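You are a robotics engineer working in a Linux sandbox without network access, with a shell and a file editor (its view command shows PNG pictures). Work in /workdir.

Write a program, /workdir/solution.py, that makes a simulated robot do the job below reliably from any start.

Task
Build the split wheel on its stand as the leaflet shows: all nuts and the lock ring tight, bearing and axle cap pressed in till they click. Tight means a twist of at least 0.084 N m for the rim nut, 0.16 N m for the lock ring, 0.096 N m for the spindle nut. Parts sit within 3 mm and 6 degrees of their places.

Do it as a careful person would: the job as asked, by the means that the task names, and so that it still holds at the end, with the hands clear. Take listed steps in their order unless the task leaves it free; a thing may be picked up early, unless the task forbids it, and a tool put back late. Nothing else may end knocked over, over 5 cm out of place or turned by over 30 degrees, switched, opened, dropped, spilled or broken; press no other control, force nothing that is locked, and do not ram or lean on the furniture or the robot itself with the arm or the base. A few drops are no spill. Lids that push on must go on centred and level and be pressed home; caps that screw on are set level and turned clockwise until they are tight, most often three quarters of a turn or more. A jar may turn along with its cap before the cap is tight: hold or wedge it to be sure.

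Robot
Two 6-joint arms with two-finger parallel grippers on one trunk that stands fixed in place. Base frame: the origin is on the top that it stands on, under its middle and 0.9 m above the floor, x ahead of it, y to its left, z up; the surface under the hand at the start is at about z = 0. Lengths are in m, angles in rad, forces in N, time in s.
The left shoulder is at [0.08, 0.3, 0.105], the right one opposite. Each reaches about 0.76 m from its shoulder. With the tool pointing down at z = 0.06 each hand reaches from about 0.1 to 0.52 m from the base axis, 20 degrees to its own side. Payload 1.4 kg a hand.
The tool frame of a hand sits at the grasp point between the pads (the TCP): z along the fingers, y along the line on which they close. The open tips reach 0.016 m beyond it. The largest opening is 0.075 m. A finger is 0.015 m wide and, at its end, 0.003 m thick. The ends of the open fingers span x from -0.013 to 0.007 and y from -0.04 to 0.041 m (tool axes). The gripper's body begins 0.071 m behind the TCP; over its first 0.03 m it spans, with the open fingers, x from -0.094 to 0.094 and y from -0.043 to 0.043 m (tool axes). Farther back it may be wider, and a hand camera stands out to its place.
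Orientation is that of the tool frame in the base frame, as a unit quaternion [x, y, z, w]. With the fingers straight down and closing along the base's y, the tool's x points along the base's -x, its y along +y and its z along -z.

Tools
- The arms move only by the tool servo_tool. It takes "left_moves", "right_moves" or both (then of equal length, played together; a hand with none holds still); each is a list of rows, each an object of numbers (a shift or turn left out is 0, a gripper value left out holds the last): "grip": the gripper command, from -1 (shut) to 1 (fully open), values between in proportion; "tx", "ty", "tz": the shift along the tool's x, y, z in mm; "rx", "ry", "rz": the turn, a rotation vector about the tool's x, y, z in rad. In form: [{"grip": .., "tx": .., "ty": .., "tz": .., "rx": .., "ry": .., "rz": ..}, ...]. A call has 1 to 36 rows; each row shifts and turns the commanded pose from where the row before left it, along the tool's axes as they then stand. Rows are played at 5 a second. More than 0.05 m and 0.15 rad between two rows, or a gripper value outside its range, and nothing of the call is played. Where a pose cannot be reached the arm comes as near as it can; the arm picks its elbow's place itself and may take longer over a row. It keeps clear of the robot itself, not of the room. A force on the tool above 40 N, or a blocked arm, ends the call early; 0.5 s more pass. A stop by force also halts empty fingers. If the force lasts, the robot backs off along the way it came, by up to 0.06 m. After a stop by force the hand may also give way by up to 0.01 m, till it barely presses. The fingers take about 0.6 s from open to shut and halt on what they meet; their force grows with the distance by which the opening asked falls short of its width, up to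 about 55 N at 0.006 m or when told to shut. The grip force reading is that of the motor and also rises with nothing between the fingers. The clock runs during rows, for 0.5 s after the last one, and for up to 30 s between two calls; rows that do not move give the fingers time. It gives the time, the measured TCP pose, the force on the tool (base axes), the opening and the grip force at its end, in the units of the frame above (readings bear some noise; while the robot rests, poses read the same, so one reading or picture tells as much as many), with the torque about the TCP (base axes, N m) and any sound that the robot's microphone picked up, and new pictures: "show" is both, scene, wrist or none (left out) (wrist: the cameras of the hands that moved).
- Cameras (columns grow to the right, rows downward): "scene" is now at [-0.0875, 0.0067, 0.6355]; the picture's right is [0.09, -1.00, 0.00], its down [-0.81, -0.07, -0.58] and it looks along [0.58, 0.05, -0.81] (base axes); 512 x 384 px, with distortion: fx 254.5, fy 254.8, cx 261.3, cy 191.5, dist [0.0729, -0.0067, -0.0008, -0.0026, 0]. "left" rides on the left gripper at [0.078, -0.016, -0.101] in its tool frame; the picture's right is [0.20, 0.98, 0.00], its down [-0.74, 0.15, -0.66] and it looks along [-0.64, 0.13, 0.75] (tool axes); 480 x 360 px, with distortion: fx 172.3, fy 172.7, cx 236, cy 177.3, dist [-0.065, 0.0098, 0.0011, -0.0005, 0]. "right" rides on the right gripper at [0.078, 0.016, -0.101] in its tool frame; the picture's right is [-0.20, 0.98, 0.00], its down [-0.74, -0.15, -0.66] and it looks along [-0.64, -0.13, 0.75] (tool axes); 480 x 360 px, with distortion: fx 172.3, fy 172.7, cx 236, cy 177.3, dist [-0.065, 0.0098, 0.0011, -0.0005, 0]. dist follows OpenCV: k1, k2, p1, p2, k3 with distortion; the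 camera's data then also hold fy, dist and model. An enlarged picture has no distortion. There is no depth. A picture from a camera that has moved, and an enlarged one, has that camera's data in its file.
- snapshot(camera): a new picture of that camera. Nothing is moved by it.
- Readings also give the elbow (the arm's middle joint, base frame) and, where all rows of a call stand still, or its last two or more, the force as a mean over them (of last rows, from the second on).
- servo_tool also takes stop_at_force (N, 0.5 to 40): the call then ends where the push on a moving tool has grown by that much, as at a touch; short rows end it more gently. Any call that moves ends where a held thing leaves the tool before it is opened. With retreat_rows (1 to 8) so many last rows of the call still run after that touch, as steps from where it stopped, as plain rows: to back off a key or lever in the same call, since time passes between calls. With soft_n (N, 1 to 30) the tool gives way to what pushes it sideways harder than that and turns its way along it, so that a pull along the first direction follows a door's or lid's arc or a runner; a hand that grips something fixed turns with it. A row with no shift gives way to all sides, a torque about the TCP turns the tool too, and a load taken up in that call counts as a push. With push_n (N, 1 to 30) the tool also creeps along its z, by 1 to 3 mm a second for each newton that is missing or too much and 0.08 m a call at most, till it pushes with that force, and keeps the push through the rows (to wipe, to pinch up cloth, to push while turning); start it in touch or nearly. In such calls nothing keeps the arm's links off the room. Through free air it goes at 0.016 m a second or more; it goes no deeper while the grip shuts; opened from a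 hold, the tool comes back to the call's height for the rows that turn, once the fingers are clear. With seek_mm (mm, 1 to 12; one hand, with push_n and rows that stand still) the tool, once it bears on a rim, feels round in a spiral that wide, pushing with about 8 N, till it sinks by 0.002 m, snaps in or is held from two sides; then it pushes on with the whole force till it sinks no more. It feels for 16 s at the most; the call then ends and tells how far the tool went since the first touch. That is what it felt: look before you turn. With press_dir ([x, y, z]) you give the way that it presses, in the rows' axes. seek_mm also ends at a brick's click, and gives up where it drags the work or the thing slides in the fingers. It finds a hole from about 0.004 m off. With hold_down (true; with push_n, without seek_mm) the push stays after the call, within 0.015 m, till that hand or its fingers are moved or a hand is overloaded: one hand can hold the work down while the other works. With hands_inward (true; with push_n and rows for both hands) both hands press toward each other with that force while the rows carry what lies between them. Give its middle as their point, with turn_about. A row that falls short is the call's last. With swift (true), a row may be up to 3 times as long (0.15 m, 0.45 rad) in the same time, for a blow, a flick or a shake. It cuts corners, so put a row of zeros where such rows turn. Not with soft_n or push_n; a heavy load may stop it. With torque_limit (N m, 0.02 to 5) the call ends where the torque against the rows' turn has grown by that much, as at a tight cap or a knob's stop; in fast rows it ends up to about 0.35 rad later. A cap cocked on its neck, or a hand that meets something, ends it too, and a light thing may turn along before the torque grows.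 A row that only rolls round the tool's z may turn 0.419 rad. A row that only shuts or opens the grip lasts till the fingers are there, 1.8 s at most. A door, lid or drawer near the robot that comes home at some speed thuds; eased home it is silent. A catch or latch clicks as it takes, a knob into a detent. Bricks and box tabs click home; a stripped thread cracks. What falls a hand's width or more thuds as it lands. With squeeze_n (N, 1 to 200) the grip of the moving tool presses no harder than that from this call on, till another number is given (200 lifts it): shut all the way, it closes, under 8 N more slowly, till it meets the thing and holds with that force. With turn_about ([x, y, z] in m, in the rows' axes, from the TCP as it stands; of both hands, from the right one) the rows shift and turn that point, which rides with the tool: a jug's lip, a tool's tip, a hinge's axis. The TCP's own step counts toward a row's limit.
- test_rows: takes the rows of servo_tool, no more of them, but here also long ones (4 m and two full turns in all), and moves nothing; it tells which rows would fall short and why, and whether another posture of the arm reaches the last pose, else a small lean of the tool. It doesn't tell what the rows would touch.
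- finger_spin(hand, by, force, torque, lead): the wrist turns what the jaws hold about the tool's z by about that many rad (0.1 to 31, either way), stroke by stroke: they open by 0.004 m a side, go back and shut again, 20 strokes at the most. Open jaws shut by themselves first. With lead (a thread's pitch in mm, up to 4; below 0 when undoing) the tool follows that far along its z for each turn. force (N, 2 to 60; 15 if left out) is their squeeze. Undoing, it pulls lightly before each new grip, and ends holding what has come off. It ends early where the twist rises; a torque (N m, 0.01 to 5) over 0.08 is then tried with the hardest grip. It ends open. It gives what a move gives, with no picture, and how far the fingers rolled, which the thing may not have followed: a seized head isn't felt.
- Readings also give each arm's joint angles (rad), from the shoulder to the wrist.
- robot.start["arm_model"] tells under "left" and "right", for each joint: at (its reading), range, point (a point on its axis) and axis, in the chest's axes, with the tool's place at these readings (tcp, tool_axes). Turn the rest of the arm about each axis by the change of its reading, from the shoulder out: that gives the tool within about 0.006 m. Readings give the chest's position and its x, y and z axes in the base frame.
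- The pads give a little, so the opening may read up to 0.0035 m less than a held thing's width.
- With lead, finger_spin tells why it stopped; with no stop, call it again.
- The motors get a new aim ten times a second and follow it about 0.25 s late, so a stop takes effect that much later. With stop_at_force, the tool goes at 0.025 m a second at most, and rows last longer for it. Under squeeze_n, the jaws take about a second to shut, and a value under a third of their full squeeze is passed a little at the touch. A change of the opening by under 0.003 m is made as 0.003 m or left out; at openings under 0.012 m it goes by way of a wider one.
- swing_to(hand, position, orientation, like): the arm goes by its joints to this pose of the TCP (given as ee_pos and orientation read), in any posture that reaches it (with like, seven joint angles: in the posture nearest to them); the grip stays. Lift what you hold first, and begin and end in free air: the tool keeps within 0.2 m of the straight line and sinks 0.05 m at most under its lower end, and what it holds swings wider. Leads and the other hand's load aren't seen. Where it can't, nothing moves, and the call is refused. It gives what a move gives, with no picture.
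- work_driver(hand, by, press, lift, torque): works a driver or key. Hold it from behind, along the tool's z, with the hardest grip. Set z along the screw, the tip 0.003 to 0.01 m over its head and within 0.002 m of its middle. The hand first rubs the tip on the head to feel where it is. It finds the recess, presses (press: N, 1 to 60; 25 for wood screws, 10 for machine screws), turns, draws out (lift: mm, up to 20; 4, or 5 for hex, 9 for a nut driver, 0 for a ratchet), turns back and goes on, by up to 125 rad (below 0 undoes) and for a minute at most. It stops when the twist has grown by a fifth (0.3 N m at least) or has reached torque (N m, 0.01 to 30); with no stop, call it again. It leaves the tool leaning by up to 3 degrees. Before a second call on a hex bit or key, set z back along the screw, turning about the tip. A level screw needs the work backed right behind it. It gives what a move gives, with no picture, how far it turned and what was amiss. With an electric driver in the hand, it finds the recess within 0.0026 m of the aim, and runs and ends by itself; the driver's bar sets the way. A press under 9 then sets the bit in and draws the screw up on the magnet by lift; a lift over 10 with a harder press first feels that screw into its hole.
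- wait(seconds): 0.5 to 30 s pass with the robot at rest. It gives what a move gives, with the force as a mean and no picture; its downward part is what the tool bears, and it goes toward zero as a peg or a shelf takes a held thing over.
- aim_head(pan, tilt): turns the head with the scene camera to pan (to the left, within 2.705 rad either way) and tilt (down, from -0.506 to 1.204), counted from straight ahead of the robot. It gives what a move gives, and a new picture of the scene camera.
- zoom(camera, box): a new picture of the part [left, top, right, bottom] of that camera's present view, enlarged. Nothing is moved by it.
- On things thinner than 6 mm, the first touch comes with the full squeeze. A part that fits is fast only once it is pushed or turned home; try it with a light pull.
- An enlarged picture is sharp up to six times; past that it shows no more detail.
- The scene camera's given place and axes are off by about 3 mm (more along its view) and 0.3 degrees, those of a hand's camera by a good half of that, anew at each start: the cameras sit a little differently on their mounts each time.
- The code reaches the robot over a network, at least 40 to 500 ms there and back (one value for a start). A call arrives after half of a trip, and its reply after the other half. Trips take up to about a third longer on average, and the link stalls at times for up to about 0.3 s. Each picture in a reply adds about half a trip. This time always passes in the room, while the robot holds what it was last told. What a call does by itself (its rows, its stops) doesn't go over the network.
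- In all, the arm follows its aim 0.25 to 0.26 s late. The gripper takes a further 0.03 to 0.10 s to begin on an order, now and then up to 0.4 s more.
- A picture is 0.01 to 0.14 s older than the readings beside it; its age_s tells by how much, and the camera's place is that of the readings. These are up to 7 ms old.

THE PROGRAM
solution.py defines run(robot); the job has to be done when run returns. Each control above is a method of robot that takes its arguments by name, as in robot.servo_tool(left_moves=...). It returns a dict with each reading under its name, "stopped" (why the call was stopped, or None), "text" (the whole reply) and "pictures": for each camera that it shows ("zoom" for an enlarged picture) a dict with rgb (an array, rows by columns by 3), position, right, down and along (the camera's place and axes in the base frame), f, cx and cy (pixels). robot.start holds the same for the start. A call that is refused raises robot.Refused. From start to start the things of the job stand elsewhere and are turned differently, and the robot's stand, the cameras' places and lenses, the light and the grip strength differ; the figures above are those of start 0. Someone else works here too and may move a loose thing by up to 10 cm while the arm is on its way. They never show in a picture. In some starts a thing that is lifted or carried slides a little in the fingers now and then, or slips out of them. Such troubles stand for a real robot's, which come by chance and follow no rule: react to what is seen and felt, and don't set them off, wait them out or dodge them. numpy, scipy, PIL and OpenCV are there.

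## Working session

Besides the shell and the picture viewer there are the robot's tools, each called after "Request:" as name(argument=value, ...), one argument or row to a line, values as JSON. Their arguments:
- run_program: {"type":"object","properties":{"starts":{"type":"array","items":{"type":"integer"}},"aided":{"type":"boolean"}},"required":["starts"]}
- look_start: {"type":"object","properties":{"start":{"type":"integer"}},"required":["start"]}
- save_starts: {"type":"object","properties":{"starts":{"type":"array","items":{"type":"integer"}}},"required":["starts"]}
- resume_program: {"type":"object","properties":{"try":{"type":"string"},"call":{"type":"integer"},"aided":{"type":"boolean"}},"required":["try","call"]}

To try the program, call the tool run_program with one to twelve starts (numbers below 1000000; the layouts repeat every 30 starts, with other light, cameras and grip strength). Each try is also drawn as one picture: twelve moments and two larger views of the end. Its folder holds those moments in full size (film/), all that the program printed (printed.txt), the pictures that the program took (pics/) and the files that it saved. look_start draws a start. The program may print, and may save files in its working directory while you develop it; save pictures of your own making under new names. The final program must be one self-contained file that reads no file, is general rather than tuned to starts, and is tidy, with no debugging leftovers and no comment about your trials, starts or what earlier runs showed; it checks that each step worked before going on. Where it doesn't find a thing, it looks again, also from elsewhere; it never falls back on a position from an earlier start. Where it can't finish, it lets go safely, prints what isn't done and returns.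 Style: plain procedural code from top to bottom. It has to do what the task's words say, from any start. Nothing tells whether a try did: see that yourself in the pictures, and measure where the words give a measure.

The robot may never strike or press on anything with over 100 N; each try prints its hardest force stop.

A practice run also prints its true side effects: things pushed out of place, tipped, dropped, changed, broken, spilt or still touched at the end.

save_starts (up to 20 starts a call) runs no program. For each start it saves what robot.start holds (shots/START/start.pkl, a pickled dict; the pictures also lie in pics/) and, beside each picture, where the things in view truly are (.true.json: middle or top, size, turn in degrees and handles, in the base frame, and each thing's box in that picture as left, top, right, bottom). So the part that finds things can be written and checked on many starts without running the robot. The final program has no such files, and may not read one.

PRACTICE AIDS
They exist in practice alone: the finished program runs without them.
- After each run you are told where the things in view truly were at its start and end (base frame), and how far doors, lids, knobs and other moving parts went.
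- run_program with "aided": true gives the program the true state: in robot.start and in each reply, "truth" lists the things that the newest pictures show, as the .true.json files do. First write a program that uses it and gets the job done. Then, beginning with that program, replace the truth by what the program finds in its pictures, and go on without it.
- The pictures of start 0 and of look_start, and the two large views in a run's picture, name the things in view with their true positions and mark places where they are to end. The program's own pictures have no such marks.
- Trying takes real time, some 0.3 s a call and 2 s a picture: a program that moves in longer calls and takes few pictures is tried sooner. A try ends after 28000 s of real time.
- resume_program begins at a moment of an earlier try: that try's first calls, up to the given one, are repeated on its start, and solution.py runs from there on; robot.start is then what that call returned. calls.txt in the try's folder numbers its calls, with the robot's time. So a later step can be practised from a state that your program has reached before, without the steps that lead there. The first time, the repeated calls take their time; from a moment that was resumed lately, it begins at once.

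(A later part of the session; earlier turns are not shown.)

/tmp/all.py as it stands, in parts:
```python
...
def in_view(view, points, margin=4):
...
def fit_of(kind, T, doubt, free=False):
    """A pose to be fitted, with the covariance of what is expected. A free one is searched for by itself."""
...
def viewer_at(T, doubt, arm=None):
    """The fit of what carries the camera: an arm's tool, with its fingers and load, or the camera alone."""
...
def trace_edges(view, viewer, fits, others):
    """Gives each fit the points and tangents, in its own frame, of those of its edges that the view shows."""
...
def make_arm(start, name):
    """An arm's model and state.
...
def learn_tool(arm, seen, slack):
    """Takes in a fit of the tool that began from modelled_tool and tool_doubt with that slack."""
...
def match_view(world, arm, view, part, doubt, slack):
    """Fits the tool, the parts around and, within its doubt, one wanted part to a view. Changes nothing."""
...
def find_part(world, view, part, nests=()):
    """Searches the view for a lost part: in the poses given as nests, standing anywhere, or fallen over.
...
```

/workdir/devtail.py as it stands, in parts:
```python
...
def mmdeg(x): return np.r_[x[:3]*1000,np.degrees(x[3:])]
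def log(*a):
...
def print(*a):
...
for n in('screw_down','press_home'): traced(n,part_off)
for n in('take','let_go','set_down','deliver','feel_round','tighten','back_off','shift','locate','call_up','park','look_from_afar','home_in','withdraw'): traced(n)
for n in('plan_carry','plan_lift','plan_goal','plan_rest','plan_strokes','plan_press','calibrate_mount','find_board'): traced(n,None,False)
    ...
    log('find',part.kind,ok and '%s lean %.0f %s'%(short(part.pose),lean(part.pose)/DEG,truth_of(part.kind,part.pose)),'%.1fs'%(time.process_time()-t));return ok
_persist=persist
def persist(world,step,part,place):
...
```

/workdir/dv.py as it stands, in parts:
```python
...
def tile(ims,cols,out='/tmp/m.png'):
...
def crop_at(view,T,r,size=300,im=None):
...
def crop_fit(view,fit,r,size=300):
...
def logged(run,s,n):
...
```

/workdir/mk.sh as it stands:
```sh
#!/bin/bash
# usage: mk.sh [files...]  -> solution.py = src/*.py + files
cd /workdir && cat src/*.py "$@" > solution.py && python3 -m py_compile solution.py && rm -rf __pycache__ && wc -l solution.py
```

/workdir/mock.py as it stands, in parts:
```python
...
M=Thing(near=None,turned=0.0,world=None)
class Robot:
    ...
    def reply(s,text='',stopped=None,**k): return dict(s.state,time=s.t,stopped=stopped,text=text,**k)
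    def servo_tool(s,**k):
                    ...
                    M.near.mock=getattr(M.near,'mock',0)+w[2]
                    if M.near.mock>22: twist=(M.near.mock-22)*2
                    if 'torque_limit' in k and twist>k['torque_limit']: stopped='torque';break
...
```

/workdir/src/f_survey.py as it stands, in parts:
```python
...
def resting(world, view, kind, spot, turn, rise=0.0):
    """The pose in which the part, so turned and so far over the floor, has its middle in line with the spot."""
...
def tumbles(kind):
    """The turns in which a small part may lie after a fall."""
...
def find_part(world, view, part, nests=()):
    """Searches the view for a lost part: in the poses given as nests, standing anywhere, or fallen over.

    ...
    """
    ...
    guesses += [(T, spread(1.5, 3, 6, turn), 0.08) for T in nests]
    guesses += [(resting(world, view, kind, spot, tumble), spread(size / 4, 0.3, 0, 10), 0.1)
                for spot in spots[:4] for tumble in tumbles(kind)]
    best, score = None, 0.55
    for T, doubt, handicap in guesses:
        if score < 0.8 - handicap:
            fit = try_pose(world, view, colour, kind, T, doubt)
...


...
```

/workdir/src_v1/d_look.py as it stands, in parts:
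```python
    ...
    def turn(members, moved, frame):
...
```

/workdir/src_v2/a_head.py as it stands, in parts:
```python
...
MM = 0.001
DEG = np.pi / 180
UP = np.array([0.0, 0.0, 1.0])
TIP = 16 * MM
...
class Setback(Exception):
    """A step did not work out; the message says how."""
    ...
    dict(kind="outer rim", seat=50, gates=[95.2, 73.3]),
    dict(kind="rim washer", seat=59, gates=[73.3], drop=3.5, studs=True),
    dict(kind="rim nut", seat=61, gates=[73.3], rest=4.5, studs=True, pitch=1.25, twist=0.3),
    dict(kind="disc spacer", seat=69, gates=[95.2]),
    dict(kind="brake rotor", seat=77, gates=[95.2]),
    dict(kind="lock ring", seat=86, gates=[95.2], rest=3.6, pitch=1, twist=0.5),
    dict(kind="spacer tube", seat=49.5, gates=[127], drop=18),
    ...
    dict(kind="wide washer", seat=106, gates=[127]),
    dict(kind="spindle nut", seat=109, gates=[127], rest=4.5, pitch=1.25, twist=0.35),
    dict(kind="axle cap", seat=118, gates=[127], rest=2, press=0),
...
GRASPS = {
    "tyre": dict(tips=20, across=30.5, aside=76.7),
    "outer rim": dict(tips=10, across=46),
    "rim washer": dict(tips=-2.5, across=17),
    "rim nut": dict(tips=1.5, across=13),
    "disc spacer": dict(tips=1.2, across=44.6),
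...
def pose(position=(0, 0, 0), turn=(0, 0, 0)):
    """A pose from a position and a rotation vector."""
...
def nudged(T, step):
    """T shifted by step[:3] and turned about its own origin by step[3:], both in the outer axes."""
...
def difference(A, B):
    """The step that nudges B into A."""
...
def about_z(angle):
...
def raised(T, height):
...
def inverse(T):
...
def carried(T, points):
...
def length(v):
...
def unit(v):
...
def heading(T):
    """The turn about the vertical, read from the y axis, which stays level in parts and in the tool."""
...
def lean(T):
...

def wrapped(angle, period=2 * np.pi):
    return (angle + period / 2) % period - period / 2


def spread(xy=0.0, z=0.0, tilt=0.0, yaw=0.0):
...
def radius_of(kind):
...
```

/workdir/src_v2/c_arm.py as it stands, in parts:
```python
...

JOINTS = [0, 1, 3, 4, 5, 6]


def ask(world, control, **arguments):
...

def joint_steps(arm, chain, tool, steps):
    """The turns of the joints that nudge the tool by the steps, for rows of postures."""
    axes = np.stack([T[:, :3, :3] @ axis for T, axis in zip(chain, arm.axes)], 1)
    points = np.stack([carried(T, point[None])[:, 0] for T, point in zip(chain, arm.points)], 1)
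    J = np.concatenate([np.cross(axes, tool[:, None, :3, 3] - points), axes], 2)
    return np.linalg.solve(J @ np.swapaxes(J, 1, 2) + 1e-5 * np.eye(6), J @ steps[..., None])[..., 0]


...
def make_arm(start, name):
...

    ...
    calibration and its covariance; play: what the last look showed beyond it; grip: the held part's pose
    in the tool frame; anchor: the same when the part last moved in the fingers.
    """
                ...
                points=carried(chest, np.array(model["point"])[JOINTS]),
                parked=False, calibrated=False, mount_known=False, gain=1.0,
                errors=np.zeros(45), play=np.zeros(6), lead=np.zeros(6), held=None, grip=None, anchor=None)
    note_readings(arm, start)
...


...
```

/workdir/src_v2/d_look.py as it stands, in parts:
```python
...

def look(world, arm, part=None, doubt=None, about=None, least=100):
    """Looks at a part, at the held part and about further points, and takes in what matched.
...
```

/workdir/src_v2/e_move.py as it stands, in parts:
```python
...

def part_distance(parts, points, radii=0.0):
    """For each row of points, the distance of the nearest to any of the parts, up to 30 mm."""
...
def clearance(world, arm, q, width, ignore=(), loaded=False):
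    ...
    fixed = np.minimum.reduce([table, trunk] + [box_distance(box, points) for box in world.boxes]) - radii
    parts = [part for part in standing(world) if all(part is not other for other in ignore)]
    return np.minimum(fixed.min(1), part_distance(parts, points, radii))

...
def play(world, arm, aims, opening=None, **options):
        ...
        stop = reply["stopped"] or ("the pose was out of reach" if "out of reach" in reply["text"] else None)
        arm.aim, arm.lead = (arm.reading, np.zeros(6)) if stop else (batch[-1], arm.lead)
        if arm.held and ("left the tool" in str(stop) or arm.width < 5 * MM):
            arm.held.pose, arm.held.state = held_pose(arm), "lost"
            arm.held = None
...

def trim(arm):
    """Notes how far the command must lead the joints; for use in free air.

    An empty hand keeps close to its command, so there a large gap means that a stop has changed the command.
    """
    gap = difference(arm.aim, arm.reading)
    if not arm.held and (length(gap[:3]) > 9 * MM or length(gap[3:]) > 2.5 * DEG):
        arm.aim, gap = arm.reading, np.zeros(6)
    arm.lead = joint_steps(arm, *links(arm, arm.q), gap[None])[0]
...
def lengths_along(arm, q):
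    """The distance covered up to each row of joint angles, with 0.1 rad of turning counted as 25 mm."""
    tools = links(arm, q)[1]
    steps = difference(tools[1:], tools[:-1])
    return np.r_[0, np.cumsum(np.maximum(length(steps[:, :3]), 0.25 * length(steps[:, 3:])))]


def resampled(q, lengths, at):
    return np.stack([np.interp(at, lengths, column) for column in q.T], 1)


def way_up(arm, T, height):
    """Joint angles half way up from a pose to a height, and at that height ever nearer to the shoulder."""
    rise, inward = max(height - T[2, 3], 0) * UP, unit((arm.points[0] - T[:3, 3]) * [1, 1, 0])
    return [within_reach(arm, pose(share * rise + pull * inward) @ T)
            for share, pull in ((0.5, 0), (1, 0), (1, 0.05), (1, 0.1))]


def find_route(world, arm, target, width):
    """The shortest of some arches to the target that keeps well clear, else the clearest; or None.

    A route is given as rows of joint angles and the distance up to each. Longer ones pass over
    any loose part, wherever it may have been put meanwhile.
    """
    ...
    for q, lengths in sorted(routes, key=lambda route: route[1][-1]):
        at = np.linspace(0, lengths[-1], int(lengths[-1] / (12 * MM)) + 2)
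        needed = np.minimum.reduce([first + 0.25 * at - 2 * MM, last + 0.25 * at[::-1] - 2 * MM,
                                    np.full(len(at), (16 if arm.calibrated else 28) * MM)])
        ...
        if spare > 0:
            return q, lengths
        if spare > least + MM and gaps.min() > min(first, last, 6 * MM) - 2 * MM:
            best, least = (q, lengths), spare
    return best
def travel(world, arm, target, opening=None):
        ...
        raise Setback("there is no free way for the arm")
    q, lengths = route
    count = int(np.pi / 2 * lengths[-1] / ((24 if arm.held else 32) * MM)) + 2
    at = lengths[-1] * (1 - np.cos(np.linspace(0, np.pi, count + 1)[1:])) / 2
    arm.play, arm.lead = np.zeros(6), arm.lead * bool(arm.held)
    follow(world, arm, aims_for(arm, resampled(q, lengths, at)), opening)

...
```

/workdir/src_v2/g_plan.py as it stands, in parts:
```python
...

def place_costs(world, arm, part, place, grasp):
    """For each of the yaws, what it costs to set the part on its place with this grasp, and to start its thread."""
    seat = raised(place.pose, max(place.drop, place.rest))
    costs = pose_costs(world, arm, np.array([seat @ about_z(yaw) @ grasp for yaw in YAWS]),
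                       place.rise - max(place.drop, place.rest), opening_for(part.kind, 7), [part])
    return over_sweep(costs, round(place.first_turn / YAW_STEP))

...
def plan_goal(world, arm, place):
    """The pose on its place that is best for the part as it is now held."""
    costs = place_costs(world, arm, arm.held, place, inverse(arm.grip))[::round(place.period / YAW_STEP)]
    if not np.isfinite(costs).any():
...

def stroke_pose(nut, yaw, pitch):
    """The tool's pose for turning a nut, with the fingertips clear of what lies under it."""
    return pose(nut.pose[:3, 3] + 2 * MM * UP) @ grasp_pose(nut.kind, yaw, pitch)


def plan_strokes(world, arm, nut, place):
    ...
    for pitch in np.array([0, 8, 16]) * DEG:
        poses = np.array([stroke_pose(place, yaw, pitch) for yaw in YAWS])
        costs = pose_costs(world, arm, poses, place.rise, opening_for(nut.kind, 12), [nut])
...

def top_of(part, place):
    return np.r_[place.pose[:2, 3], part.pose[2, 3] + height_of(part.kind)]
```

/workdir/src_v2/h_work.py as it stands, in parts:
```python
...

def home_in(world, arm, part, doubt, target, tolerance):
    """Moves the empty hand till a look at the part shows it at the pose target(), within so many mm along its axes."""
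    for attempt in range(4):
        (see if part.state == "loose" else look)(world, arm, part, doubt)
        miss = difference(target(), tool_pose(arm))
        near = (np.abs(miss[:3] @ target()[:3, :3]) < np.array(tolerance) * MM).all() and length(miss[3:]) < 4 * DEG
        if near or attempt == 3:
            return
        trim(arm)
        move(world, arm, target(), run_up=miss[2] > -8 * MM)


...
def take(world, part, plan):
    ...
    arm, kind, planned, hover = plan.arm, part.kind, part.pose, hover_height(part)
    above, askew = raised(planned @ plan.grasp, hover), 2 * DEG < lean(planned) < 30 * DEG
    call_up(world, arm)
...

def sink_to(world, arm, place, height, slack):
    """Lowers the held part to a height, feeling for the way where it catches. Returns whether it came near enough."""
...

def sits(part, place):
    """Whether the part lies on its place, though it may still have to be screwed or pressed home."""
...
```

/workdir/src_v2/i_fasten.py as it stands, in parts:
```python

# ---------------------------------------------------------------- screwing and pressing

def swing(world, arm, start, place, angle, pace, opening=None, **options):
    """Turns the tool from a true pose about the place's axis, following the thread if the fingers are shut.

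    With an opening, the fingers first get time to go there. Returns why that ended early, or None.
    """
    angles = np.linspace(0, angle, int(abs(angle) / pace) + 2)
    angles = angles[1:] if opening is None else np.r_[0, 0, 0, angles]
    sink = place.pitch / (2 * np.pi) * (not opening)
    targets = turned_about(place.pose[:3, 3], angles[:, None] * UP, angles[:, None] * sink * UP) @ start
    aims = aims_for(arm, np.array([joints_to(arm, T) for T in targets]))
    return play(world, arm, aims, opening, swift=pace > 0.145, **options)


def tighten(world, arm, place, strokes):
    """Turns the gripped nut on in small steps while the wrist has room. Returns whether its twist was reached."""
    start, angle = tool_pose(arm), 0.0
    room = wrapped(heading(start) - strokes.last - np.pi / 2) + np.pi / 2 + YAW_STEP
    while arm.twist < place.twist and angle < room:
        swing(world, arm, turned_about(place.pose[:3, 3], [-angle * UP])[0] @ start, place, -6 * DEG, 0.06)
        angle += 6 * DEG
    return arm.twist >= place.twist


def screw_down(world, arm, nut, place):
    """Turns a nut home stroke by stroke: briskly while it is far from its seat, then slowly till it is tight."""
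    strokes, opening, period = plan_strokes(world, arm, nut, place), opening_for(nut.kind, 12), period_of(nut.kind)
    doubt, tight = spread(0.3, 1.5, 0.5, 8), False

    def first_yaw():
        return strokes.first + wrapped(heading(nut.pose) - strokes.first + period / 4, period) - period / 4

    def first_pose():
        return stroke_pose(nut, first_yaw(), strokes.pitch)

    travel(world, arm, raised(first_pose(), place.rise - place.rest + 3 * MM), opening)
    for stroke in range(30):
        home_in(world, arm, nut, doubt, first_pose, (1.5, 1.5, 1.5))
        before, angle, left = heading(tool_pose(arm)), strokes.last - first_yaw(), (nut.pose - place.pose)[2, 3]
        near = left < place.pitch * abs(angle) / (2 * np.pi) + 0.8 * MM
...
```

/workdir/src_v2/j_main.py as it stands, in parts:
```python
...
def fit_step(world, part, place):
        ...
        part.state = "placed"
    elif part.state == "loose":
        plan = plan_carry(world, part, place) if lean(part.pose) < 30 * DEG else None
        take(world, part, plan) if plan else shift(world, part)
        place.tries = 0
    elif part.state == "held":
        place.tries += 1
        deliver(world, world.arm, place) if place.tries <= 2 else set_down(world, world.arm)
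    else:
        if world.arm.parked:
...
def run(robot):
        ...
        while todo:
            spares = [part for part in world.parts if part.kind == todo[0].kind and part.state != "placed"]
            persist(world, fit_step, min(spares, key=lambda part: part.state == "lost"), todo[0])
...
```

```bash
cd /workdir && python3 - <<'E'
exec(open('dv.py').read())
st=pickle.load(open('shots/0/start.pkl','rb'));a=make_arm(st,'left');print(a.limits,a.points,a.axes,sep='\n')
E
grep -n "torque_limit" runs/011_start0/log.txt | grep ">" | grep -v "=swing" | cut -c1-200
```

```text
[[-2.58  3.02]
 [-1.54  2.06]
 [ 0.03  3.05]
 [-1.54  1.54]
 [ 0.03  3.11]
 [-2.06  2.06]]
[[0.06 0.3  0.06]
 [0.08 0.3  0.1 ]
 [0.1  0.3  0.37]
 [0.35 0.3  0.36]
 [0.39 0.3  0.29]
 [0.35 0.3  0.25]]
[[ 0.    0.   -1.  ]
 [ 0.01  1.    0.  ]
 [ 0.01  1.    0.  ]
 [ 0.01  1.    0.  ]
 [ 1.   -0.01 -0.01]
 [ 0.01  0.    1.  ]]
206:  92  181.2  > l 8 {'swift': False, 'torque_limit': 0.3} F [0.80 -0.70 0.30] Tq [-0.04 0.05 0.05] w 12.1 gf 55.3 z 97.3 q5,7 [1.1 -0.49]  
228: 102  201.6   > l 14 {'swift': True, 'torque_limit': 0.18, 'squeeze_n': 30} F [1.4 -0.70 0.80] Tq [0.12 -0.04 0.03] w 12.1 gf 29.2 z 98.7 q5,7 [1.2 -1.6]  
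237: 107  211.9   > l 14 {'swift': True, 'torque_limit': 0.18, 'squeeze_n': 30} F [-0.80 0.10 0.10] Tq [0.00 0.08 0.04] w 12.1 gf 28.9 z 97.7 q5,7 [1.2 -1.6]  
243: 110  219.0   > l 13 {'swift': True, 'torque_limit': 0.18, 'squeeze_n': 30} F [0.20 -0.60 -0.10] Tq [0.06 -0.04 0.02] w 12.1 gf 28.6 z 97.5 q5,7 [1.2 -1.6]  
249: 113  226.4   > l 14 {'swift': True, 'torque_limit': 0.18, 'squeeze_n': 30} F [-3.1 1.0 -0.90] Tq [0.03 0.01 0.04] w 12.1 gf 27.8 z 95.9 q5,7 [1.2 -1.6]  
255: 116  233.6   > l 13 {'swift': True, 'torque_limit': 0.18, 'squeeze_n': 30} F [-2.2 0.90 -0.40] Tq [-0.04 -0.09 0.05] w 12.1 gf 29.0 z 95.2 q5,7 [1.2 -1.6]  
261: 119  241.1   > l 14 {'swift': True, 'torque_limit': 0.18, 'squeeze_n': 30} F [-2.4 1.3 -0.10] Tq [-0.07 -0.06 0.04] w 12.1 gf 27.4 z 94.9 q5,7 [1.2 -1.6]  
273: 126  254.3   > l 14 {'swift': True, 'torque_limit': 0.18, 'squeeze_n': 30} F [-0.30 -0.40 0.80] Tq [-0.01 -0.04 0.00] w 12.1 gf 29.3 z 95.7 q5,7 [1.2 -1.6]  
285: 133  266.7   > l 14 {'swift': True, 'torque_limit': 0.18, 'squeeze_n': 30} F [-1.2 -1.2 0.10] Tq [0.05 0.01 0.00] w 12.1 gf 28.5 z 92.3 q5,7 [1.2 -1.6]  
300: 142  282.8   > l 14 {'swift': True, 'torque_limit': 0.18, 'squeeze_n': 30} F [-1.8 0.10 0.00] Tq [-0.04 0.01 0.01] w 12.1 gf 29.5 z 95.7 q5,7 [1.2 -1.6]  
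315: 151  298.9   > l 14 {'swift': True, 'torque_limit': 0.18, 'squeeze_n': 30} F [-3.0 0.90 0.80] Tq [-0.07 -0.11 -0.02] w 12.1 gf 27.2 z 93.2 q5,7 [1.2 -1.6]  
324: 156  309.1   > l 14 {'swift': True, 'torque_limit': 0.18, 'squeeze_n': 30} F [0.60 0.10 0.10] Tq [0.02 0.03 0.00] w 12.1 gf 26.5 z 92.8 q5,7 [1.2 -1.6]  
330: 159  319.3   > l 27 {'swift': False, 'torque_limit': 0.18, 'squeeze_n': 30} F [-1.1 -1.0 0.10] Tq [0.01 0.02 0.04] w 13.3 gf 27.0 z 92.9 q5,7 [1.2 -1.6]  
339: 164  328.5   > l 25 {'swift': False, 'torque_limit': 0.18, 'squeeze_n': 30} F [0.00 0.70 0.10] Tq [0.04 -0.04 0.05] w 12.1 gf 29.4 z 93.3 q5,7 [1.1 1.3] stopped in row 6 (left hand): the torque g
513: 242  451.1  > l 8 {'swift': False, 'torque_limit': 0.9} F [-0.10 -0.10 0.60] Tq [0.03 0.05 0.06] w 12.1 gf 55.0 z 100.4 q5,7 [0.58 -0.50]  
532: 250  469.2   > l 13 {'swift': True, 'torque_limit': 0.54, 'squeeze_n': 30} F [-2.1 1.9 -0.60] Tq [-0.08 -0.06 0.04] w 12.1 gf 27.6 z 99.0 q5,7 [1.2 -1.6]  
541: 255  479.4   > l 13 {'swift': True, 'torque_limit': 0.54, 'squeeze_n': 30} F [-0.30 -1.2 0.60] Tq [-0.01 0.02 0.06] w 12.1 gf 27.6 z 99.7 q5,7 [1.2 -1.6]  
547: 258  486.4   > l 13 {'swift': True, 'torque_limit': 0.54, 'squeeze_n': 30} F [-1.5 1.6 0.30] Tq [0.00 0.00 0.03] w 12.1 gf 27.8 z 99.5 q5,7 [1.2 -1.5]  
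553: 261  493.5   > l 14 {'swift': True, 'torque_limit': 0.54, 'squeeze_n': 30} F [-0.10 0.10 0.00] Tq [-0.06 -0.03 0.03] w 12.1 gf 28.1 z 98.8 q5,7 [1.2 -1.6]  
559: 264  500.6   > l 13 {'swift': True, 'torque_limit': 0.54, 'squeeze_n': 30} F [-2.1 1.9 0.70] Tq [-0.05 -0.11 0.00] w 12.1 gf 29.3 z 97.8 q5,7 [1.2 -1.6]  
565: 267  507.8   > l 14 {'swift': True, 'torque_limit': 0.54, 'squeeze_n': 30} F [-1.8 0.70 0.50] Tq [0.09 -0.10 0.05] w 12.1 gf 29.1 z 97.8 q5,7 [1.2 -1.5]  
571: 270  515.1   > l 14 {'swift': True, 'torque_limit': 0.54, 'squeeze_n': 30} F [-2.0 1.8 0.00] Tq [-0.04 -0.03 0.02] w 12.1 gf 27.3 z 97.1 q5,7 [1.2 -1.6]  
```

```bash
cd /workdir && rm -rf src_v3 && cp -r src src_v3 && python3 - <<'E'
import re
def sub(path,old,new,count=1):
    s=open(path).read()
    assert s.count(old)>=1,(path,old)
    assert count!=1 or s.count(old)==1,(path,old,s.count(old))
    open(path,'w').write(s.replace(old,new))
A,C,D,E,F,G,H,I,J=['src/'+n for n in 'a_head.py c_arm.py d_look.py e_move.py f_survey.py g_plan.py h_work.py i_fasten.py j_main.py'.split()]
# ---- steps
sub(A,'gates=[73.3], drop=3.5, studs=True','gates=[73.3], drop=5.5, studs=True')
sub(A,'rest=4.5, studs=True, pitch=1.25, twist=0.3)','rest=7.4, studs=True, pitch=1.25, twist=0.26)')
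sub(A,'rest=3.6, pitch=1, twist=0.5)','rest=3.6, pitch=1, twist=0.4)')
sub(A,'rest=4.5, pitch=1.25, twist=0.35)','rest=7.8, pitch=1.25, twist=0.28)')
sub(A,'''def wrapped(angle''','''def is_askew(T):
    """Whether a part neither stands nor lies flat."""
    return abs(wrapped(lean(T), np.pi / 2)) > 2 * DEG


def wrapped(angle''')
# ---- arm
sub(C,'''def joint_steps(arm, chain, tool, steps):
    """The turns of the joints that nudge the tool by the steps, for rows of postures."""
    axes = np.stack([T[:, :3, :3] @ axis for T, axis in zip(chain, arm.axes)], 1)
    points = np.stack([carried(T, point[None])[:, 0] for T, point in zip(chain, arm.points)], 1)
    J = np.concatenate([np.cross(axes, tool[:, None, :3, 3] - points), axes], 2)
''','''def joint_effects(arm, chain, tool):
    """How each joint nudges the tool, for rows of postures."""
    axes = np.stack([T[:, :3, :3] @ axis for T, axis in zip(chain, arm.axes)], 1)
    points = np.stack([carried(T, point[None])[:, 0] for T, point in zip(chain, arm.points)], 1)
    return np.concatenate([np.cross(axes, tool[:, None, :3, 3] - points), axes], 2)


def joint_steps(arm, chain, tool, steps):
    """The turns of the joints that nudge the tool by the steps, for rows of postures."""
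    J = joint_effects(arm, chain, tool)
''')
sub(C,'''JOINTS = [0, 1, 3, 4, 5, 6]
''','''JOINTS = [0, 1, 3, 4, 5, 6]
STIFFNESS = np.array([80, 80, 80, 20, 10, 10])  # of each joint, in N m/rad
''')
sub(C,'''in the tool frame; anchor: the same when the part last moved in the fingers.''','''in the tool frame; anchor: the same when the part last moved in the fingers; girth: how much more
    room than expected the robot wants round its upper arm.''')
sub(C,'gain=1.0,\n','gain=1.0, girth=0.0,\n')
# ---- moving
sub(E,'''def part_distance(''','''def upper_arm_distance(arm, chain, points):
    """How far rows of points lie from the upper arm in rows of postures."""
    shoulder, elbow = (carried(chain[1], arm.points[k:k + 1]) for k in (1, 2))
    bone = elbow - shoulder
    share = np.clip(((points - shoulder) * bone).sum(-1) / length(bone) ** 2, 0, 1)
    return length(points - shoulder - share[..., None] * bone) - (58 - 21 * share) * MM - arm.girth


def part_distance(''')
sub(E,'''    parts = [part for part in standing(world) if all(part is not other for other in ignore)]
    return np.minimum(fixed.min(1), part_distance(parts, points, radii))''','''    own = (upper_arm_distance(arm, chain, points) - radii)[:, :-5]
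    parts = [part for part in standing(world) if all(part is not other for other in ignore)]
    return np.minimum.reduce([fixed.min(1), own.min(1), part_distance(parts, points, radii)])''')
sub(E,'''        arm.aim, arm.lead = (arm.reading, np.zeros(6)) if stop else (batch[-1], arm.lead)
''','''        arm.aim, arm.lead = (arm.reading, np.zeros(6)) if stop else (batch[-1], arm.lead)
        arm.girth += 8 * MM * ("meet the robot" in reply["text"])
''')
sub(E,'''    """The distance covered up to each row of joint angles, with 0.1 rad of turning counted as 25 mm."""''','''    """The distance covered up to each row of joint angles, with 0.1 rad of turning counted as 33 mm."""''')
sub(E,'0.25 * length(steps[:, 3:])','0.33 * length(steps[:, 3:])')
sub(E,'''def resampled(q, lengths, at):
    return np.stack([np.interp(at, lengths, column) for column in q.T], 1)
''','''def resampled(q, lengths, at):
    return np.stack([np.interp(at, lengths, column) for column in q.T], 1)


def paced(distance, pace):
    """How far to have gone after each row: speeding up to the pace, and slowing down toward the end."""
    steps = np.zeros(1)
    while steps.sum() <= distance:
        rows = np.arange(len(steps) + 1)
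        steps = np.minimum(np.minimum(9 + 11 * rows, 3 + 8 * rows[::-1]) * MM, pace)
    return np.cumsum(steps) * distance / steps.sum()
''')
sub(E,'''    A route is given as rows of joint angles and the distance up to each. Longer ones pass over
    any loose part, wherever it may have been put meanwhile.''','''    A route is given as joint angles for each row. Longer ones pass over any loose part, wherever it
    may have been put meanwhile.''')
sub(E,'''        at = np.linspace(0, lengths[-1], int(lengths[-1] / (12 * MM)) + 2)
''','''        q = resampled(q, lengths, np.r_[0, paced(lengths[-1], (40 if arm.held else 46) * MM)])
        lengths = lengths_along(arm, q)
        at = np.linspace(0, lengths[-1], int(lengths[-1] / (12 * MM)) + 2)
''')
sub(E,'''            return q, lengths
''','''            return q[1:]
''')
sub(E,'best, least = (q, lengths), spare','best, least = q[1:], spare')
sub(E,'''    q, lengths = route
    count = int(np.pi / 2 * lengths[-1] / ((24 if arm.held else 32) * MM)) + 2
    at = lengths[-1] * (1 - np.cos(np.linspace(0, np.pi, count + 1)[1:])) / 2
''','')
sub(E,'aims_for(arm, resampled(q, lengths, at)), opening)','aims_for(arm, route), opening)')
# ---- survey
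sub(F,'''    guesses += [(resting(world, view, kind, spot, tumble), spread(size / 4, 0.3, 0, 10), 0.1)
                for spot in spots[:4] for tumble in tumbles(kind)]
''','''    guesses += [(resting(world, view, kind, spot, tumble), spread(size / 4, 0.3, 0, 10), 0.1)
                for spot in spots[:4] for tumble in tumbles(kind)]
    guesses += [(resting(world, view, kind, spot, tumble, 2 * MM), spread(size / 5, 2, 12, 10), 0.15)
                for spot in spots[:2] for tumble in [np.eye(4)] + tumbles(kind)]
''')
sub(F,'standing anywhere, or fallen over.','standing anywhere, fallen over or leaning.')
# ---- plan
sub(G,'''    seat = raised(place.pose, max(place.drop, place.rest))
    costs = pose_costs(world, arm, np.array([seat @ about_z(yaw) @ grasp for yaw in YAWS]),
                       place.rise - max(place.drop, place.rest), opening_for(part.kind, 7), [part])
''','''    height = max(place.drop, place.rest) + spare
    poses = np.array([raised(place.pose, height) @ about_z(yaw) @ grasp for yaw in YAWS])
    costs = pose_costs(world, arm, poses, place.rise - height, opening_for(part.kind, 7), [part])
''')
sub(G,'def place_costs(world, arm, part, place, grasp):','def place_costs(world, arm, part, place, grasp, spare=0.0):')
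sub(G,'place_costs(world, arm, arm.held, place, inverse(arm.grip))[','place_costs(world, arm, arm.held, place, inverse(arm.grip), 2.5 * MM)[')
sub(G,'''def stroke_pose(nut, yaw, pitch):
    """The tool's pose for turning a nut, with the fingertips clear of what lies under it."""
    return pose(nut.pose[:3, 3] + 2 * MM * UP) @ grasp_pose(nut.kind, yaw, pitch)
''','''def stroke_pose(place, height, yaw, pitch):
    """The tool's pose for turning a nut that is so high over its seat, with the fingertips clear of the seat."""
    return pose(place.pose[:3, 3] + max(height, 0.7 * MM) * UP) @ grasp_pose(place.kind, yaw, pitch)
''')
sub(G,'stroke_pose(place, yaw, pitch) for yaw','stroke_pose(place, 1.5 * MM, yaw, pitch) for yaw')
sub(G,'''def top_of(part, place):
    return np.r_[place.pose[:2, 3], part.pose[2, 3] + height_of(part.kind)]''','''def top_of(part, place):
    return np.r_[place.pose[:2, 3], part.pose[2, 3] + height_of(part.kind)]


def height_over(T, place):
    return T[2, 3] - place.pose[2, 3]''')
# ---- work
sub(H,'''        (see if part.state == "loose" else look)(world, arm, part, doubt)
''','''        if part.state == "loose":
            see(world, arm, part, doubt)
        else:
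            look(world, arm, part, doubt)
''')
sub(H,'''        miss = difference(target(), tool_pose(arm))
        near = (np.abs(miss[:3] @ target()[:3, :3]) < np.array(tolerance) * MM).all() and length(miss[3:]) < 4 * DEG
        if near or attempt == 3:
            return
        trim(arm)
        move(world, arm, target(), run_up=miss[2] > -8 * MM)
''','''        if is_at(arm, target(), tolerance) or attempt == 3:
            return
        trim(arm)
        move(world, arm, target(), run_up=(tool_pose(arm) - target())[2, 3] < 8 * MM)
''')
sub(H,'''def home_in(world, arm, part, doubt, target, tolerance):
    """Moves the empty hand till a look at the part shows it at the pose target(), within so many mm along its axes."""''','''def is_at(arm, T, tolerance):
    """Whether the tool is at the pose, within so many mm along its axes."""
    miss = difference(T, tool_pose(arm))
    return (np.abs(miss[:3] @ T[:3, :3]) < np.array(tolerance) * MM).all() and length(miss[3:]) < 4 * DEG


def home_in(world, arm, part, doubt, target, tolerance):
    """Moves the empty hand till a look at the part shows it at the pose target()."""''')
sub(H,'2 * DEG < lean(planned) < 30 * DEG','is_askew(planned)')
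sub(H,'''    trim(arm)
    look(world, arm)


def let_go''','''    trim(arm)
    height = held_pose(arm)[2, 3] - tool_pose(arm)[2, 3]
    look(world, arm)
    if plan.feels:
        correct_height(arm, tool_pose(arm)[2, 3] + height)


def let_go''')
sub(D,'''def look(world''','''def sight_to_load(arm):
    return unit((held_pose(arm) - tool_pose(arm) @ arm.mount)[:3, 3])


def correct_height(arm, height):
    """Takes in how high a small held part is by touch, and shifts it along the camera's line of sight to there."""
    rise, sight = height - held_pose(arm)[2, 3], sight_to_load(arm)
    if radius_of(arm.held.kind) < 30 * MM and abs(rise) < 4 * MM:
        arm.grip = arm.anchor = inverse(tool_pose(arm)) @ pose(sight * rise / sight[2]) @ held_pose(arm)


def look(world''')
s=open(H).read()
a,b=s.index('def sink_to'),s.index('def sits')
s=s[:a]+'''def has_sunk(arm, miss, slack):
    """Whether the held part, which misses its aim by this step, is on the axis and within the slack of its height.

    Its distance from the camera is taken from where the line of sight passes that axis.
    """
    sight = sight_to_load(arm)
    left = miss[:3] - sight * (miss[:2] @ sight[:2]) / (sight[:2] @ sight[:2] + 0.15)
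    return -left[2] < slack and length(left[:2]) < 2.5 * MM


def sink_to(world, arm, place, height, slack, radii):
    """Lowers the held part to a height, feeling for the way where it catches. Returns whether it came near enough."""
    move(world, arm, held_target(arm, place, height) @ inverse(arm.grip), 5 * MM)
    for radius in radii:
        miss = miss_at(world, arm, place, height)
        if has_sunk(arm, miss, slack):
            return True
        feel_round(world, arm, np.r_[miss[:2], np.clip(-miss[2] - 4.5 * MM, -1.5 * MM, 3 * MM), miss[3:]], radius * MM)
    return has_sunk(arm, miss_at(world, arm, place, height), slack)


def thread_on(world, arm, place, gate):
    """Takes the held part down through a tight entry."""
    for attempt in range(4):
        line_up(world, arm, place, gate + 3.5 * MM, 0.8 * MM)
        if sink_to(world, arm, place, gate - 7 * MM, 3.7 * MM, [4 + attempt]):
            return
        correct_height(arm, place.pose[2, 3] + gate)
        move(world, arm, held_target(arm, place, gate + 9 * MM) @ inverse(arm.grip))
    raise Setback("it does not go on")


def deliver(world, arm, place):
    """Carries the held part to the wheel and lets it go on its place; a nut is first given a short turn."""
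    place.clicks = world.clicks
    travel(world, arm, raised(plan_goal(world, arm, place), place.rise) @ inverse(arm.grip))
    if place.rise > place.gates[0] + 10 * MM:
        line_up(world, arm, place, place.rise, 2 * MM)
    for gate in place.gates:
        thread_on(world, arm, place, gate)
    height, slack = (place.drop, 4 * MM) if place.drop else (place.rest - 2.5 * MM, 5 * MM)
    if place.gates[-1] - height > 9.5 * MM and not sink_to(world, arm, place, height, slack, [2.5, 4]):
        raise Setback("it does not go down to its place")
    if place.first_turn:
        start = raised(tool_pose(arm), -1.5 * MM)
        swing(world, arm, start, place, -place.first_turn, 0.14, torque_limit=place.twist)
    let_go(world, arm, "placed", held_target(arm, place, place.rest))


'''+s[b:]
open(H,'w').write(s)
open(I,'w').write('''

# ---------------------------------------------------------------- screwing and pressing

def swing(world, arm, start, place, angle, pace, opening=None, **options):
    """Turns the tool from a true pose about the place's axis, following the thread if the fingers are shut.

    With an opening, the fingers first get time to go there. Returns why that ended early, or None.
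    """
    angles = np.linspace(0, angle, int(abs(angle) / pace) + 2)[1:]
    if opening is not None:
        angles = np.r_[np.zeros(2 if opening else 4), angles]
    sink = place.pitch / (2 * np.pi) * (not opening)
    targets = turned_about(place.pose[:3, 3], angles[:, None] * UP, angles[:, None] * sink * UP) @ start
    q, room = joints_for(arm, np.array([nudged(T, -arm.play) for T in targets]))
    for k in np.flatnonzero(room < 0.015):
        q[k] = joints_to(arm, targets[k])
    return play(world, arm, aims_for(arm, q), opening, swift=pace > 0.145, **options)


def turn_left(T, strokes):
    """How far the tool still has to turn from this pose to the stroke's end."""
    return wrapped(heading(T) - strokes.last - np.pi / 2) + np.pi / 2


def tighten(world, arm, place, strokes):
    """Turns the nut on in small steps with the hardest grip, for as long as it resists. Returns whether it is tight."""
    start, step = tool_pose(arm), 5 * DEG
    for angle in np.arange(0, turn_left(start, strokes) + YAW_STEP - step / 2, step):
        if arm.twist >= place.twist or (angle > step and arm.twist < place.twist / 3):
            break
        swing(world, arm, turned_about(place.pose[:3, 3], [-angle * UP])[0] @ start, place, -step, 0.06, squeeze_n=200)
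    return arm.twist >= place.twist


def turn_stroke(world, arm, place, strokes, start, near):
    """Shuts the fingers on the nut and turns it through a stroke. Returns whether it got tight.

    Near its seat it is first tried with a short turn, and then turned slowly. A light grip on the flats
    slips before it can strip a thread.
    """
    if near:
        swing(world, arm, start, place, -7 * DEG, 0.07, 0, squeeze_n=200)
        if arm.twist > place.twist / 3 and tighten(world, arm, place, strokes):
            return True
        start = tool_pose(arm)
    stop = swing(world, arm, start, place, -turn_left(start, strokes), 0.14 if near else 0.35, None if near else 0,
                 torque_limit=place.twist / 2, squeeze_n=30 if period_of(place.kind) == 60 * DEG else 200)
    return bool(stop or arm.twist > place.twist / 2) and tighten(world, arm, place, strokes)


def screw_down(world, arm, nut, place):
    """Turns a nut home stroke by stroke, till it is tight on its seat."""
    strokes, opening, period = plan_strokes(world, arm, nut, place), opening_for(nut.kind, 12), period_of(nut.kind)
    doubt, tight = spread(0.15, 1.5, 0.3, 8), False

    def put_on_thread(turn):
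        height = nut.pose[2, 3] + turn * place.pitch / (2 * np.pi)
        nut.pose = pose(np.r_[place.pose[:2, 3], height], (heading(nut.pose) + turn) * UP)

    def first_pose():
        yaw = strokes.first + wrapped(heading(nut.pose) - strokes.first + period / 4, period) - period / 4
        return stroke_pose(place, height_over(nut.pose, place), yaw, strokes.pitch)

    def is_near():
        return height_over(nut.pose, place) < place.pitch / 2 + 1.3 * MM

    put_on_thread(0)
    travel(world, arm, raised(first_pose(), place.rise - place.rest + 3 * MM), opening)
    for stroke in range(32):
        if stroke % 4 == 0 or is_near() or not is_at(arm, first_pose(), (2, 2.5, 1.3)):
            home_in(world, arm, nut, doubt, first_pose, (2, 2.5, 1.3))
        before = turn_left(tool_pose(arm), strokes)
        tight = turn_stroke(world, arm, place, strokes, first_pose(), is_near())
        if arm.width < (GRASPS[nut.kind]["across"] - 4) * MM:
            raise Setback("the fingers lost their hold on it")
        left = turn_left(tool_pose(arm), strokes)
        put_on_thread(left - before)
        if tight:
            break
        start = stroke_pose(place, height_over(nut.pose, place), strokes.last + left, strokes.pitch)
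        swing(world, arm, start, place, turn_left(first_pose(), strokes) - left, 0.42, opening)
        trim(arm)
    move(world, arm, tool_pose(arm), opening=opening)
    trim(arm)
    withdraw(world, arm)
    look(world, arm, nut, doubt)
    if not tight or height_over(nut.pose, place) > 2.5 * MM:
        raise Setback("it binds before it is home" if tight else "it does not get tight")


def press_home(world, arm, part, place):
    """Presses on the part with the fingertips, harder and harder, till it clicks.

    The joints are soft: each is commanded as far beyond its place as its share of a straight push takes.
    """
    if world.clicks > place.clicks:
        return
    offset, doubt = plan_press(world, arm, part, place), spread(0.3, 1, 0.5)
    over_spindle = max((place.pose[2, 3] + place.rise) - top_of(part, place)[2], 8 * MM)

    def above(height):
        return pose(top_of(part, place) + height * UP) @ offset

    travel(world, arm, above(over_spindle), place.press)
    if over_spindle > 10 * MM:
        home_in(world, arm, part, doubt, lambda: above(over_spindle), (1.5, 1.5, 2))
    home_in(world, arm, part, doubt, lambda: above(4 * MM), (0.9, 0.9, 2))
    trim(arm)
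    move(world, arm, above(-1.5 * MM), 2 * MM)
    q, level = joints_to(arm, above(-1.5 * MM)), tool_pose(arm)[2, 3]
    chain, tool = links(arm, q)
    per_newton = -joint_effects(arm, chain, tool @ pose(TIP * UP))[0, :, 2] / STIFFNESS
    for force in range(6, 70, 6):
        stop = play(world, arm, aims_for(arm, q + np.outer(np.linspace(force - 4, force, 3), per_newton)))
        if stop or world.clicks > place.clicks or tool_pose(arm)[2, 3] < level - 12 * MM:
            break
    if not stop:
        follow(world, arm, aims_for(arm, q + np.outer(np.arange(force - 4, -6, -4), per_newton)))
    withdraw(world, arm)
    trim(arm)
    look(world, arm, part, doubt)
    if world.clicks == place.clicks and height_over(part.pose, place) > 0.4 * place.rest:
        raise Setback("it did not click")
''')
sub(J,'''        take(world, part, plan) if plan else shift(world, part)
''','''        if plan:
            take(world, part, plan)
        else:
            shift(world, part)
''')
sub(J,'''    elif part.state == "held":
        place.tries += 1
        deliver(world, world.arm, place) if place.tries <= 2 else set_down(world, world.arm)
''','''    elif part.state == "held" and place.tries < 2:
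        place.tries += 1
        deliver(world, world.arm, place)
    elif part.state == "held":
        set_down(world, world.arm)
''')
sub(J,'''            spares = [''','''            todo[0].clicks = world.clicks
            spares = [''')
E
grep -h "meet the robot" runs/011_start*/log.txt | cut -c1-500 | head -3; ./mk.sh devtail.py
```

```text
  71  153.7   > r 20  F [0.40 0.70 0.70] Tq [0.01 0.04 -0.01] w 29.3 gf 0.1 z 92.8 q5,7 [0.93 -0.12]  right hand out of reach, approached as far as the arm can: row 15 (row 15: the arm would meet the robot's body; short by 0.019 m and 0.017 rad)
  28   85.0   > l 24  F [0.30 0.60 0.00] Tq [-0.02 -0.01 -0.07] w 15.8 gf 28.8 z 104.4 q5,7 [0.75 0.10]  left hand out of reach, approached as far as the arm can: row 18 (row 18: the arm would meet the robot's body; short by 0.015 m and 0.035 rad)
  30   89.5   > l 6  F [-0.20 -0.70 -0.10] Tq [0.01 0.02 0.00] w 15.8 gf 28.8 z 109.9 q5,7 [0.79 0.09]  left hand out of reach, approached as far as the arm can: row 2 (row 2: the arm would meet the robot's body; short by 0.004 m and 0.0 rad)
2169 solution.py
```

```bash
cd /workdir && python3 - <<'E'
s=open('devtail.py').read()
s=s.replace("'feel_round','tighten',","'feel_round','tighten','turn_stroke',")
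s=s.replace("_persist=persist","""_play,_press=play,press_home
def press_home(world,arm,part,place):
    D.pressing=place
    try: _press(world,arm,part,place)
    finally: D.pressing=None
def play(world,arm,aims,opening=None,**k):
    r=_play(world,arm,aims,opening,**k)
    if getattr(D,'pressing',None): log('  tip',(carried(tool_pose(arm),TIP*UP[None])[0]-D.pressing.pose[:3,3])*1000,'lean %.1f'%(180-lean(tool_pose(arm))/DEG),'lag',mmdeg(difference(arm.aim,arm.reading)),'q',np.degrees(arm.q))
    return r
_has_sunk=has_sunk
def has_sunk(arm,miss,slack):
    r=_has_sunk(arm,miss,slack);log('sunk?',r,mmdeg(miss));return r
_correct_height=correct_height
def correct_height(arm,height):
    log('correct_height %.1f'%((height-held_pose(arm)[2,3])*1000));_correct_height(arm,height)
_persist=persist""")
open('devtail.py','w').write(s)
E
./mk.sh devtail.py; export OMP_NUM_THREADS=1 OPENBLAS_NUM_THREADS=1; (python3 mock.py 0 > /tmp/mock0.out 2>&1 &  python3 mock.py 5 > /tmp/mock5.out 2>&1; wait); cat /tmp/mock0.out /tmp/mock5.out; grep -E "RESULT|MOCK|plan_carry" /tmp/mock0/log.txt | cut -c1-150
```

```text
2184 solution.py
168 Trouble with the rim nut: it binds before it is home.
179 Trouble with the rim nut: it binds before it is home.
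190 Trouble with the rim nut: it binds before it is home.
201 Trouble with the rim nut: it binds before it is home.
212 Trouble with the rim nut: it binds before it is home.
223 Trouble with the rim nut: it binds before it is home.
225 Stopped, since the rim nut could not be fitted. Not done: rim nut, rim nut, rim nut, rim nut, disc spacer, brake rotor, lock ring, spacer tube, hub bearing, axle spacer, wide washer, spindle nut, axle cap.
end 226 378.6000000000006
sim time 378.6000000000006 cpu 31.351799249649048
168 Trouble with the rim nut: it binds before it is home.
179 Trouble with the rim nut: it binds before it is home.
190 Trouble with the rim nut: it binds before it is home.
201 Trouble with the rim nut: it binds before it is home.
212 Trouble with the rim nut: it binds before it is home.
223 Trouble with the rim nut: it binds before it is home.
225 Stopped, since the rim nut could not be fitted. Not done: rim nut, rim nut, rim nut, rim nut, disc spacer, brake rotor, lock ring, spacer tube, hub bearing, axle spacer, wide washer, spindle nut, axle cap.
end 226 378.4000000000006
sim time 378.4000000000006 cpu 31.41345453262329
  31   44.6 RESULT spindle nut [-81.1 291.6 -109.0 0.00 0.00 149.7] 
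  31   44.6 =plan_carry tyre tyre -> plan left cost 1.6 pitch 10  1.1s
  50   72.6 RESULT tyre [0.00 0.00 0.00 0.00 0.00 -30.0] 
  50   72.6 =plan_carry outer rim outer rim -> plan left cost 2.2 pitch 28  
  74  109.0 RESULT outer rim [0.00 0.00 0.00 0.00 0.00 0.00] 
  74  109.0 =plan_carry rim washer rim washer -> plan left cost 1.0 pitch 0  
  88  133.0 RESULT rim washer [0.00 0.00 0.00 0.00 0.00 -75.0] 
  88  133.0 =plan_carry rim washer rim washer -> plan left cost 1.0 pitch 0  
 102  159.0 RESULT rim washer [0.00 0.00 0.00 -0.00 -0.00 -105.0] 
 102  159.0 =plan_carry rim washer rim washer -> plan left cost 1.1 pitch 0  
 116  181.8 RESULT rim washer [0.00 0.00 0.00 0.00 0.00 0.00] 
 116  181.8 =plan_carry rim washer rim washer -> plan left cost 1.2 pitch 0  
 130  206.2 RESULT rim washer [0.00 0.00 0.00 -0.00 -0.00 -105.0] 
 130  206.2 =plan_carry rim nut rim nut -> plan left cost 2.4 pitch 10  
```

```bash
cd /workdir && grep -nE "find |JOB|PRINT|UNSEEN" runs/011_start6/log.txt | cut -c1-220 | tail -30; ls runs/011_start6/*.pkl | tr '\n' ' ' | sed 's#runs/011_start6/##g'
```

```text
192:  89  229.5  find spacer tube False 0.1s
200:  92  239.5  find spacer tube False 0.1s
205:  94  247.9  find spacer tube False 0.6s
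223: 102  277.7  find spacer tube [257.0 -129.4 17.0] yaw 105 lean 90 TRUTH [249.0 -114.0 22.0] t71 y12.0 2.4s
231: 104  289.6   look m=0.76 n=871 dtool [-0.63 -2.4 0.28 0.27 -0.01 -0.13] | spacer tube m=0.48 n=94 d [-0.71 2.9 0.06 0.00 -0.00 -0.70] TRUTH [249.0 -114.0 22.0] t71 y12.0  UNSEEN
232: 104  289.6 PRINT Trouble with the spacer tube: it is not where it was.
245: 119  303.4  find spacer tube False 3.3s
252: 121  316.1  find spacer tube False 1.9s
257: 123  325.7  find spacer tube False 1.3s
264: 125  333.8  find spacer tube False 2.1s
269: 127  340.7  find spacer tube False 1.9s
276: 129  351.5  find spacer tube False 4.2s
281: 131  359.1  find spacer tube False 3.3s
288: 133  366.1  find spacer tube False 2.1s
293: 135  374.3  find spacer tube False 0.4s
301: 138  384.5  find spacer tube False 0.1s
306: 140  392.8  find spacer tube False 0.4s
315: 143  408.6  find spacer tube [257.1 -129.5 17.0] yaw 105 lean 90 TRUTH [249.0 -114.0 22.0] t71 y12.0 1.0s
327: 147  422.0    look m=0.66 n=684 dtool [1.3 -0.15 -0.34 0.04 0.05 -0.22] | spacer tube m=0.46 n=140 d [0.18 0.12 0.07 -0.00 0.00 -1.1] TRUTH [249.0 -114.0 22.0] t71 y12.0  UNSEEN
328: 147  422.0 PRINT Trouble with the spacer tube: it is not where it was.
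336: 150  425.5  find spacer tube False 4.0s
343: 163  440.9  find spacer tube False 3.9s
350: 165  455.1  find spacer tube False 2.8s
355: 167  465.9  find spacer tube False 1.8s
362: 169  474.6  find spacer tube False 2.4s
367: 171  482.7  find spacer tube False 2.7s
374: 173  494.2  find spacer tube False 4.2s
379: 175  502.0  find spacer tube False 3.4s
386: 177  509.4  find spacer tube False 2.6s
391: 179  518.5  find spacer tube False 0.5s
cp0032.pkl cp0059.pkl s0013.pkl s0073.pkl s0119.pkl s0163.pkl v0016.pkl v0018.pkl v0020.pkl v0022.pkl v0024.pkl v0027.pkl v0033.pkl v0035.pkl v0037.pkl v0040.pkl v0042.pkl v0044.pkl v0050.pkl v0052.pkl v0055.pkl v0060.pkl v0075.pkl v0077.pkl v0079.pkl v0081.pkl v0083.pkl v0085.pkl v0087.pkl v0089.pkl v0092.pkl v0094.pkl v0098.pkl v0100.pkl v0102.pkl v0104.pkl v0121.pkl v0123.pkl v0125.pkl v0127.pkl v0129.pkl v0131.pkl v0133.pkl v0135.pkl v0138.pkl v0140.pkl v0143.pkl v0145.pkl v0147.pkl v0150.pkl v0165.pkl v0167.pkl v0169.pkl v0171.pkl v0173.pkl v0175.pkl v0177.pkl v0179.pkl 
```

```bash
cd /workdir && python3 - <<'E'
s=open('mock.py').read()
s=s.replace("if M.near.mock>22: twist=(M.near.mock-22)*2","lim={'rim nut':36,'spindle nut':38.5,'lock ring':22}[M.near.kind]\n                    if M.near.mock>lim: twist=(M.near.mock-lim)*2")
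open('mock.py','w').write(s)
E
cat > /tmp/lean.py <<'E'
exec(open('/workdir/dv.py').read())
ims=[]
for n in (60,75,77,79,81,83,98,100,102,104,143,145,147,150):
    w,a,v,p,d=logged('011',6,n)
    tube=[p for p in w.parts if p.kind=='spacer tube'][0];tube.state='lost'
    f=match_view(w,a,v,None,None,0.0002);learn_tool(a,f.tool,f.slack)
    v.viewer,v.gain=viewer_at(tool_pose(a),spread(),a),a.gain;v.pose=v.viewer.pose@a.mount
    c=np.array([[.249,-.114,.018]])
    if not in_view(v,c,20)[0]: print(n,'out of view');continue
    t=time.time();ok=find_part(w,v,tube)
    print(n,ok,ok and (carried(tube.pose,np.array([[0,0,.019]]))*1000,lean(tube.pose)/DEG),'%.1fs'%(time.time()-t))
    if ok:
        ft=fit_of(tube.kind,tube.pose,spread());trace_edges(v,v.viewer,[ft],[]);ims.append(crop_fit(v,ft,0.04))
    else: ims.append(crop_at(v,pose(c[0]),0.04)[0])
tile(ims,4)
E
export OMP_NUM_THREADS=1 OPENBLAS_NUM_THREADS=1; (python3 mock.py 0 > /tmp/mock0.out 2>&1 &  python3 /tmp/lean.py; wait); cat /tmp/mock0.out; grep -E "RESULT|MOCK" /tmp/mock0/log.txt | cut -c1-150 | tail -16
```

```text
60 False False 3.8s
75 out of view
77 out of view
79 out of view
81 out of view
83 out of view
98 out of view
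100 out of view
102 True (array([[ 252.17, -111.03,   17.  ]]), np.float64(89.99999999999999)) 1.3s
104 True (array([[ 252.13, -113.44,   23.67]]), np.float64(74.47635313901654)) 2.6s
143 True (array([[ 252.14, -111.12,   17.  ]]), np.float64(89.99999999999999)) 0.5s
145 True (array([[ 252.16, -113.55,   23.77]]), np.float64(74.41228796019993)) 2.8s
147 False False 3.0s
150 False False 3.1s
447 Trouble with the lock ring: there is no room to turn it.
450 Trouble with the lock ring: there is no room to turn it.
453 Trouble with the lock ring: there is no room to turn it.
456 Trouble with the lock ring: there is no room to turn it.
459 Trouble with the lock ring: there is no room to turn it.
462 Trouble with the lock ring: there is no room to turn it.
464 Stopped, since the lock ring could not be fitted. Not done: lock ring, spacer tube, hub bearing, axle spacer, wide washer, spindle nut, axle cap.
end 465 887.199999999997
sim time 887.199999999997 cpu 42.329540729522705
  31   44.6 RESULT spindle nut [-81.1 291.6 -109.0 0.00 0.00 149.7] 
  50   72.6 RESULT tyre [0.00 0.00 0.00 0.00 0.00 -30.0] 
  74  109.0 RESULT outer rim [0.00 0.00 0.00 0.00 0.00 0.00] 
  88  133.0 RESULT rim washer [0.00 0.00 0.00 0.00 0.00 -75.0] 
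 102  159.0 RESULT rim washer [0.00 0.00 0.00 -0.00 -0.00 -105.0] 
 116  181.8 RESULT rim washer [0.00 0.00 0.00 0.00 0.00 0.00] 
 130  206.2 RESULT rim washer [0.00 0.00 0.00 -0.00 -0.00 -105.0] 
 184  330.8 RESULT rim nut [0.00 0.00 -0.09 0.00 0.00 2.6] 
 254  474.4 RESULT rim nut [0.00 0.00 0.21 0.00 0.00 14.9] 
 309  603.0 RESULT rim nut [0.00 0.00 -0.08 0.00 0.00 66.2] 
 391  775.0 RESULT rim nut [0.00 0.00 -0.09 0.00 0.00 17.6] 
 410  802.8 RESULT disc spacer [0.00 0.00 0.00 0.00 0.00 0.00] 
 429  833.0 RESULT brake rotor [0.00 0.00 0.00 0.00 0.00 75.0] 
```

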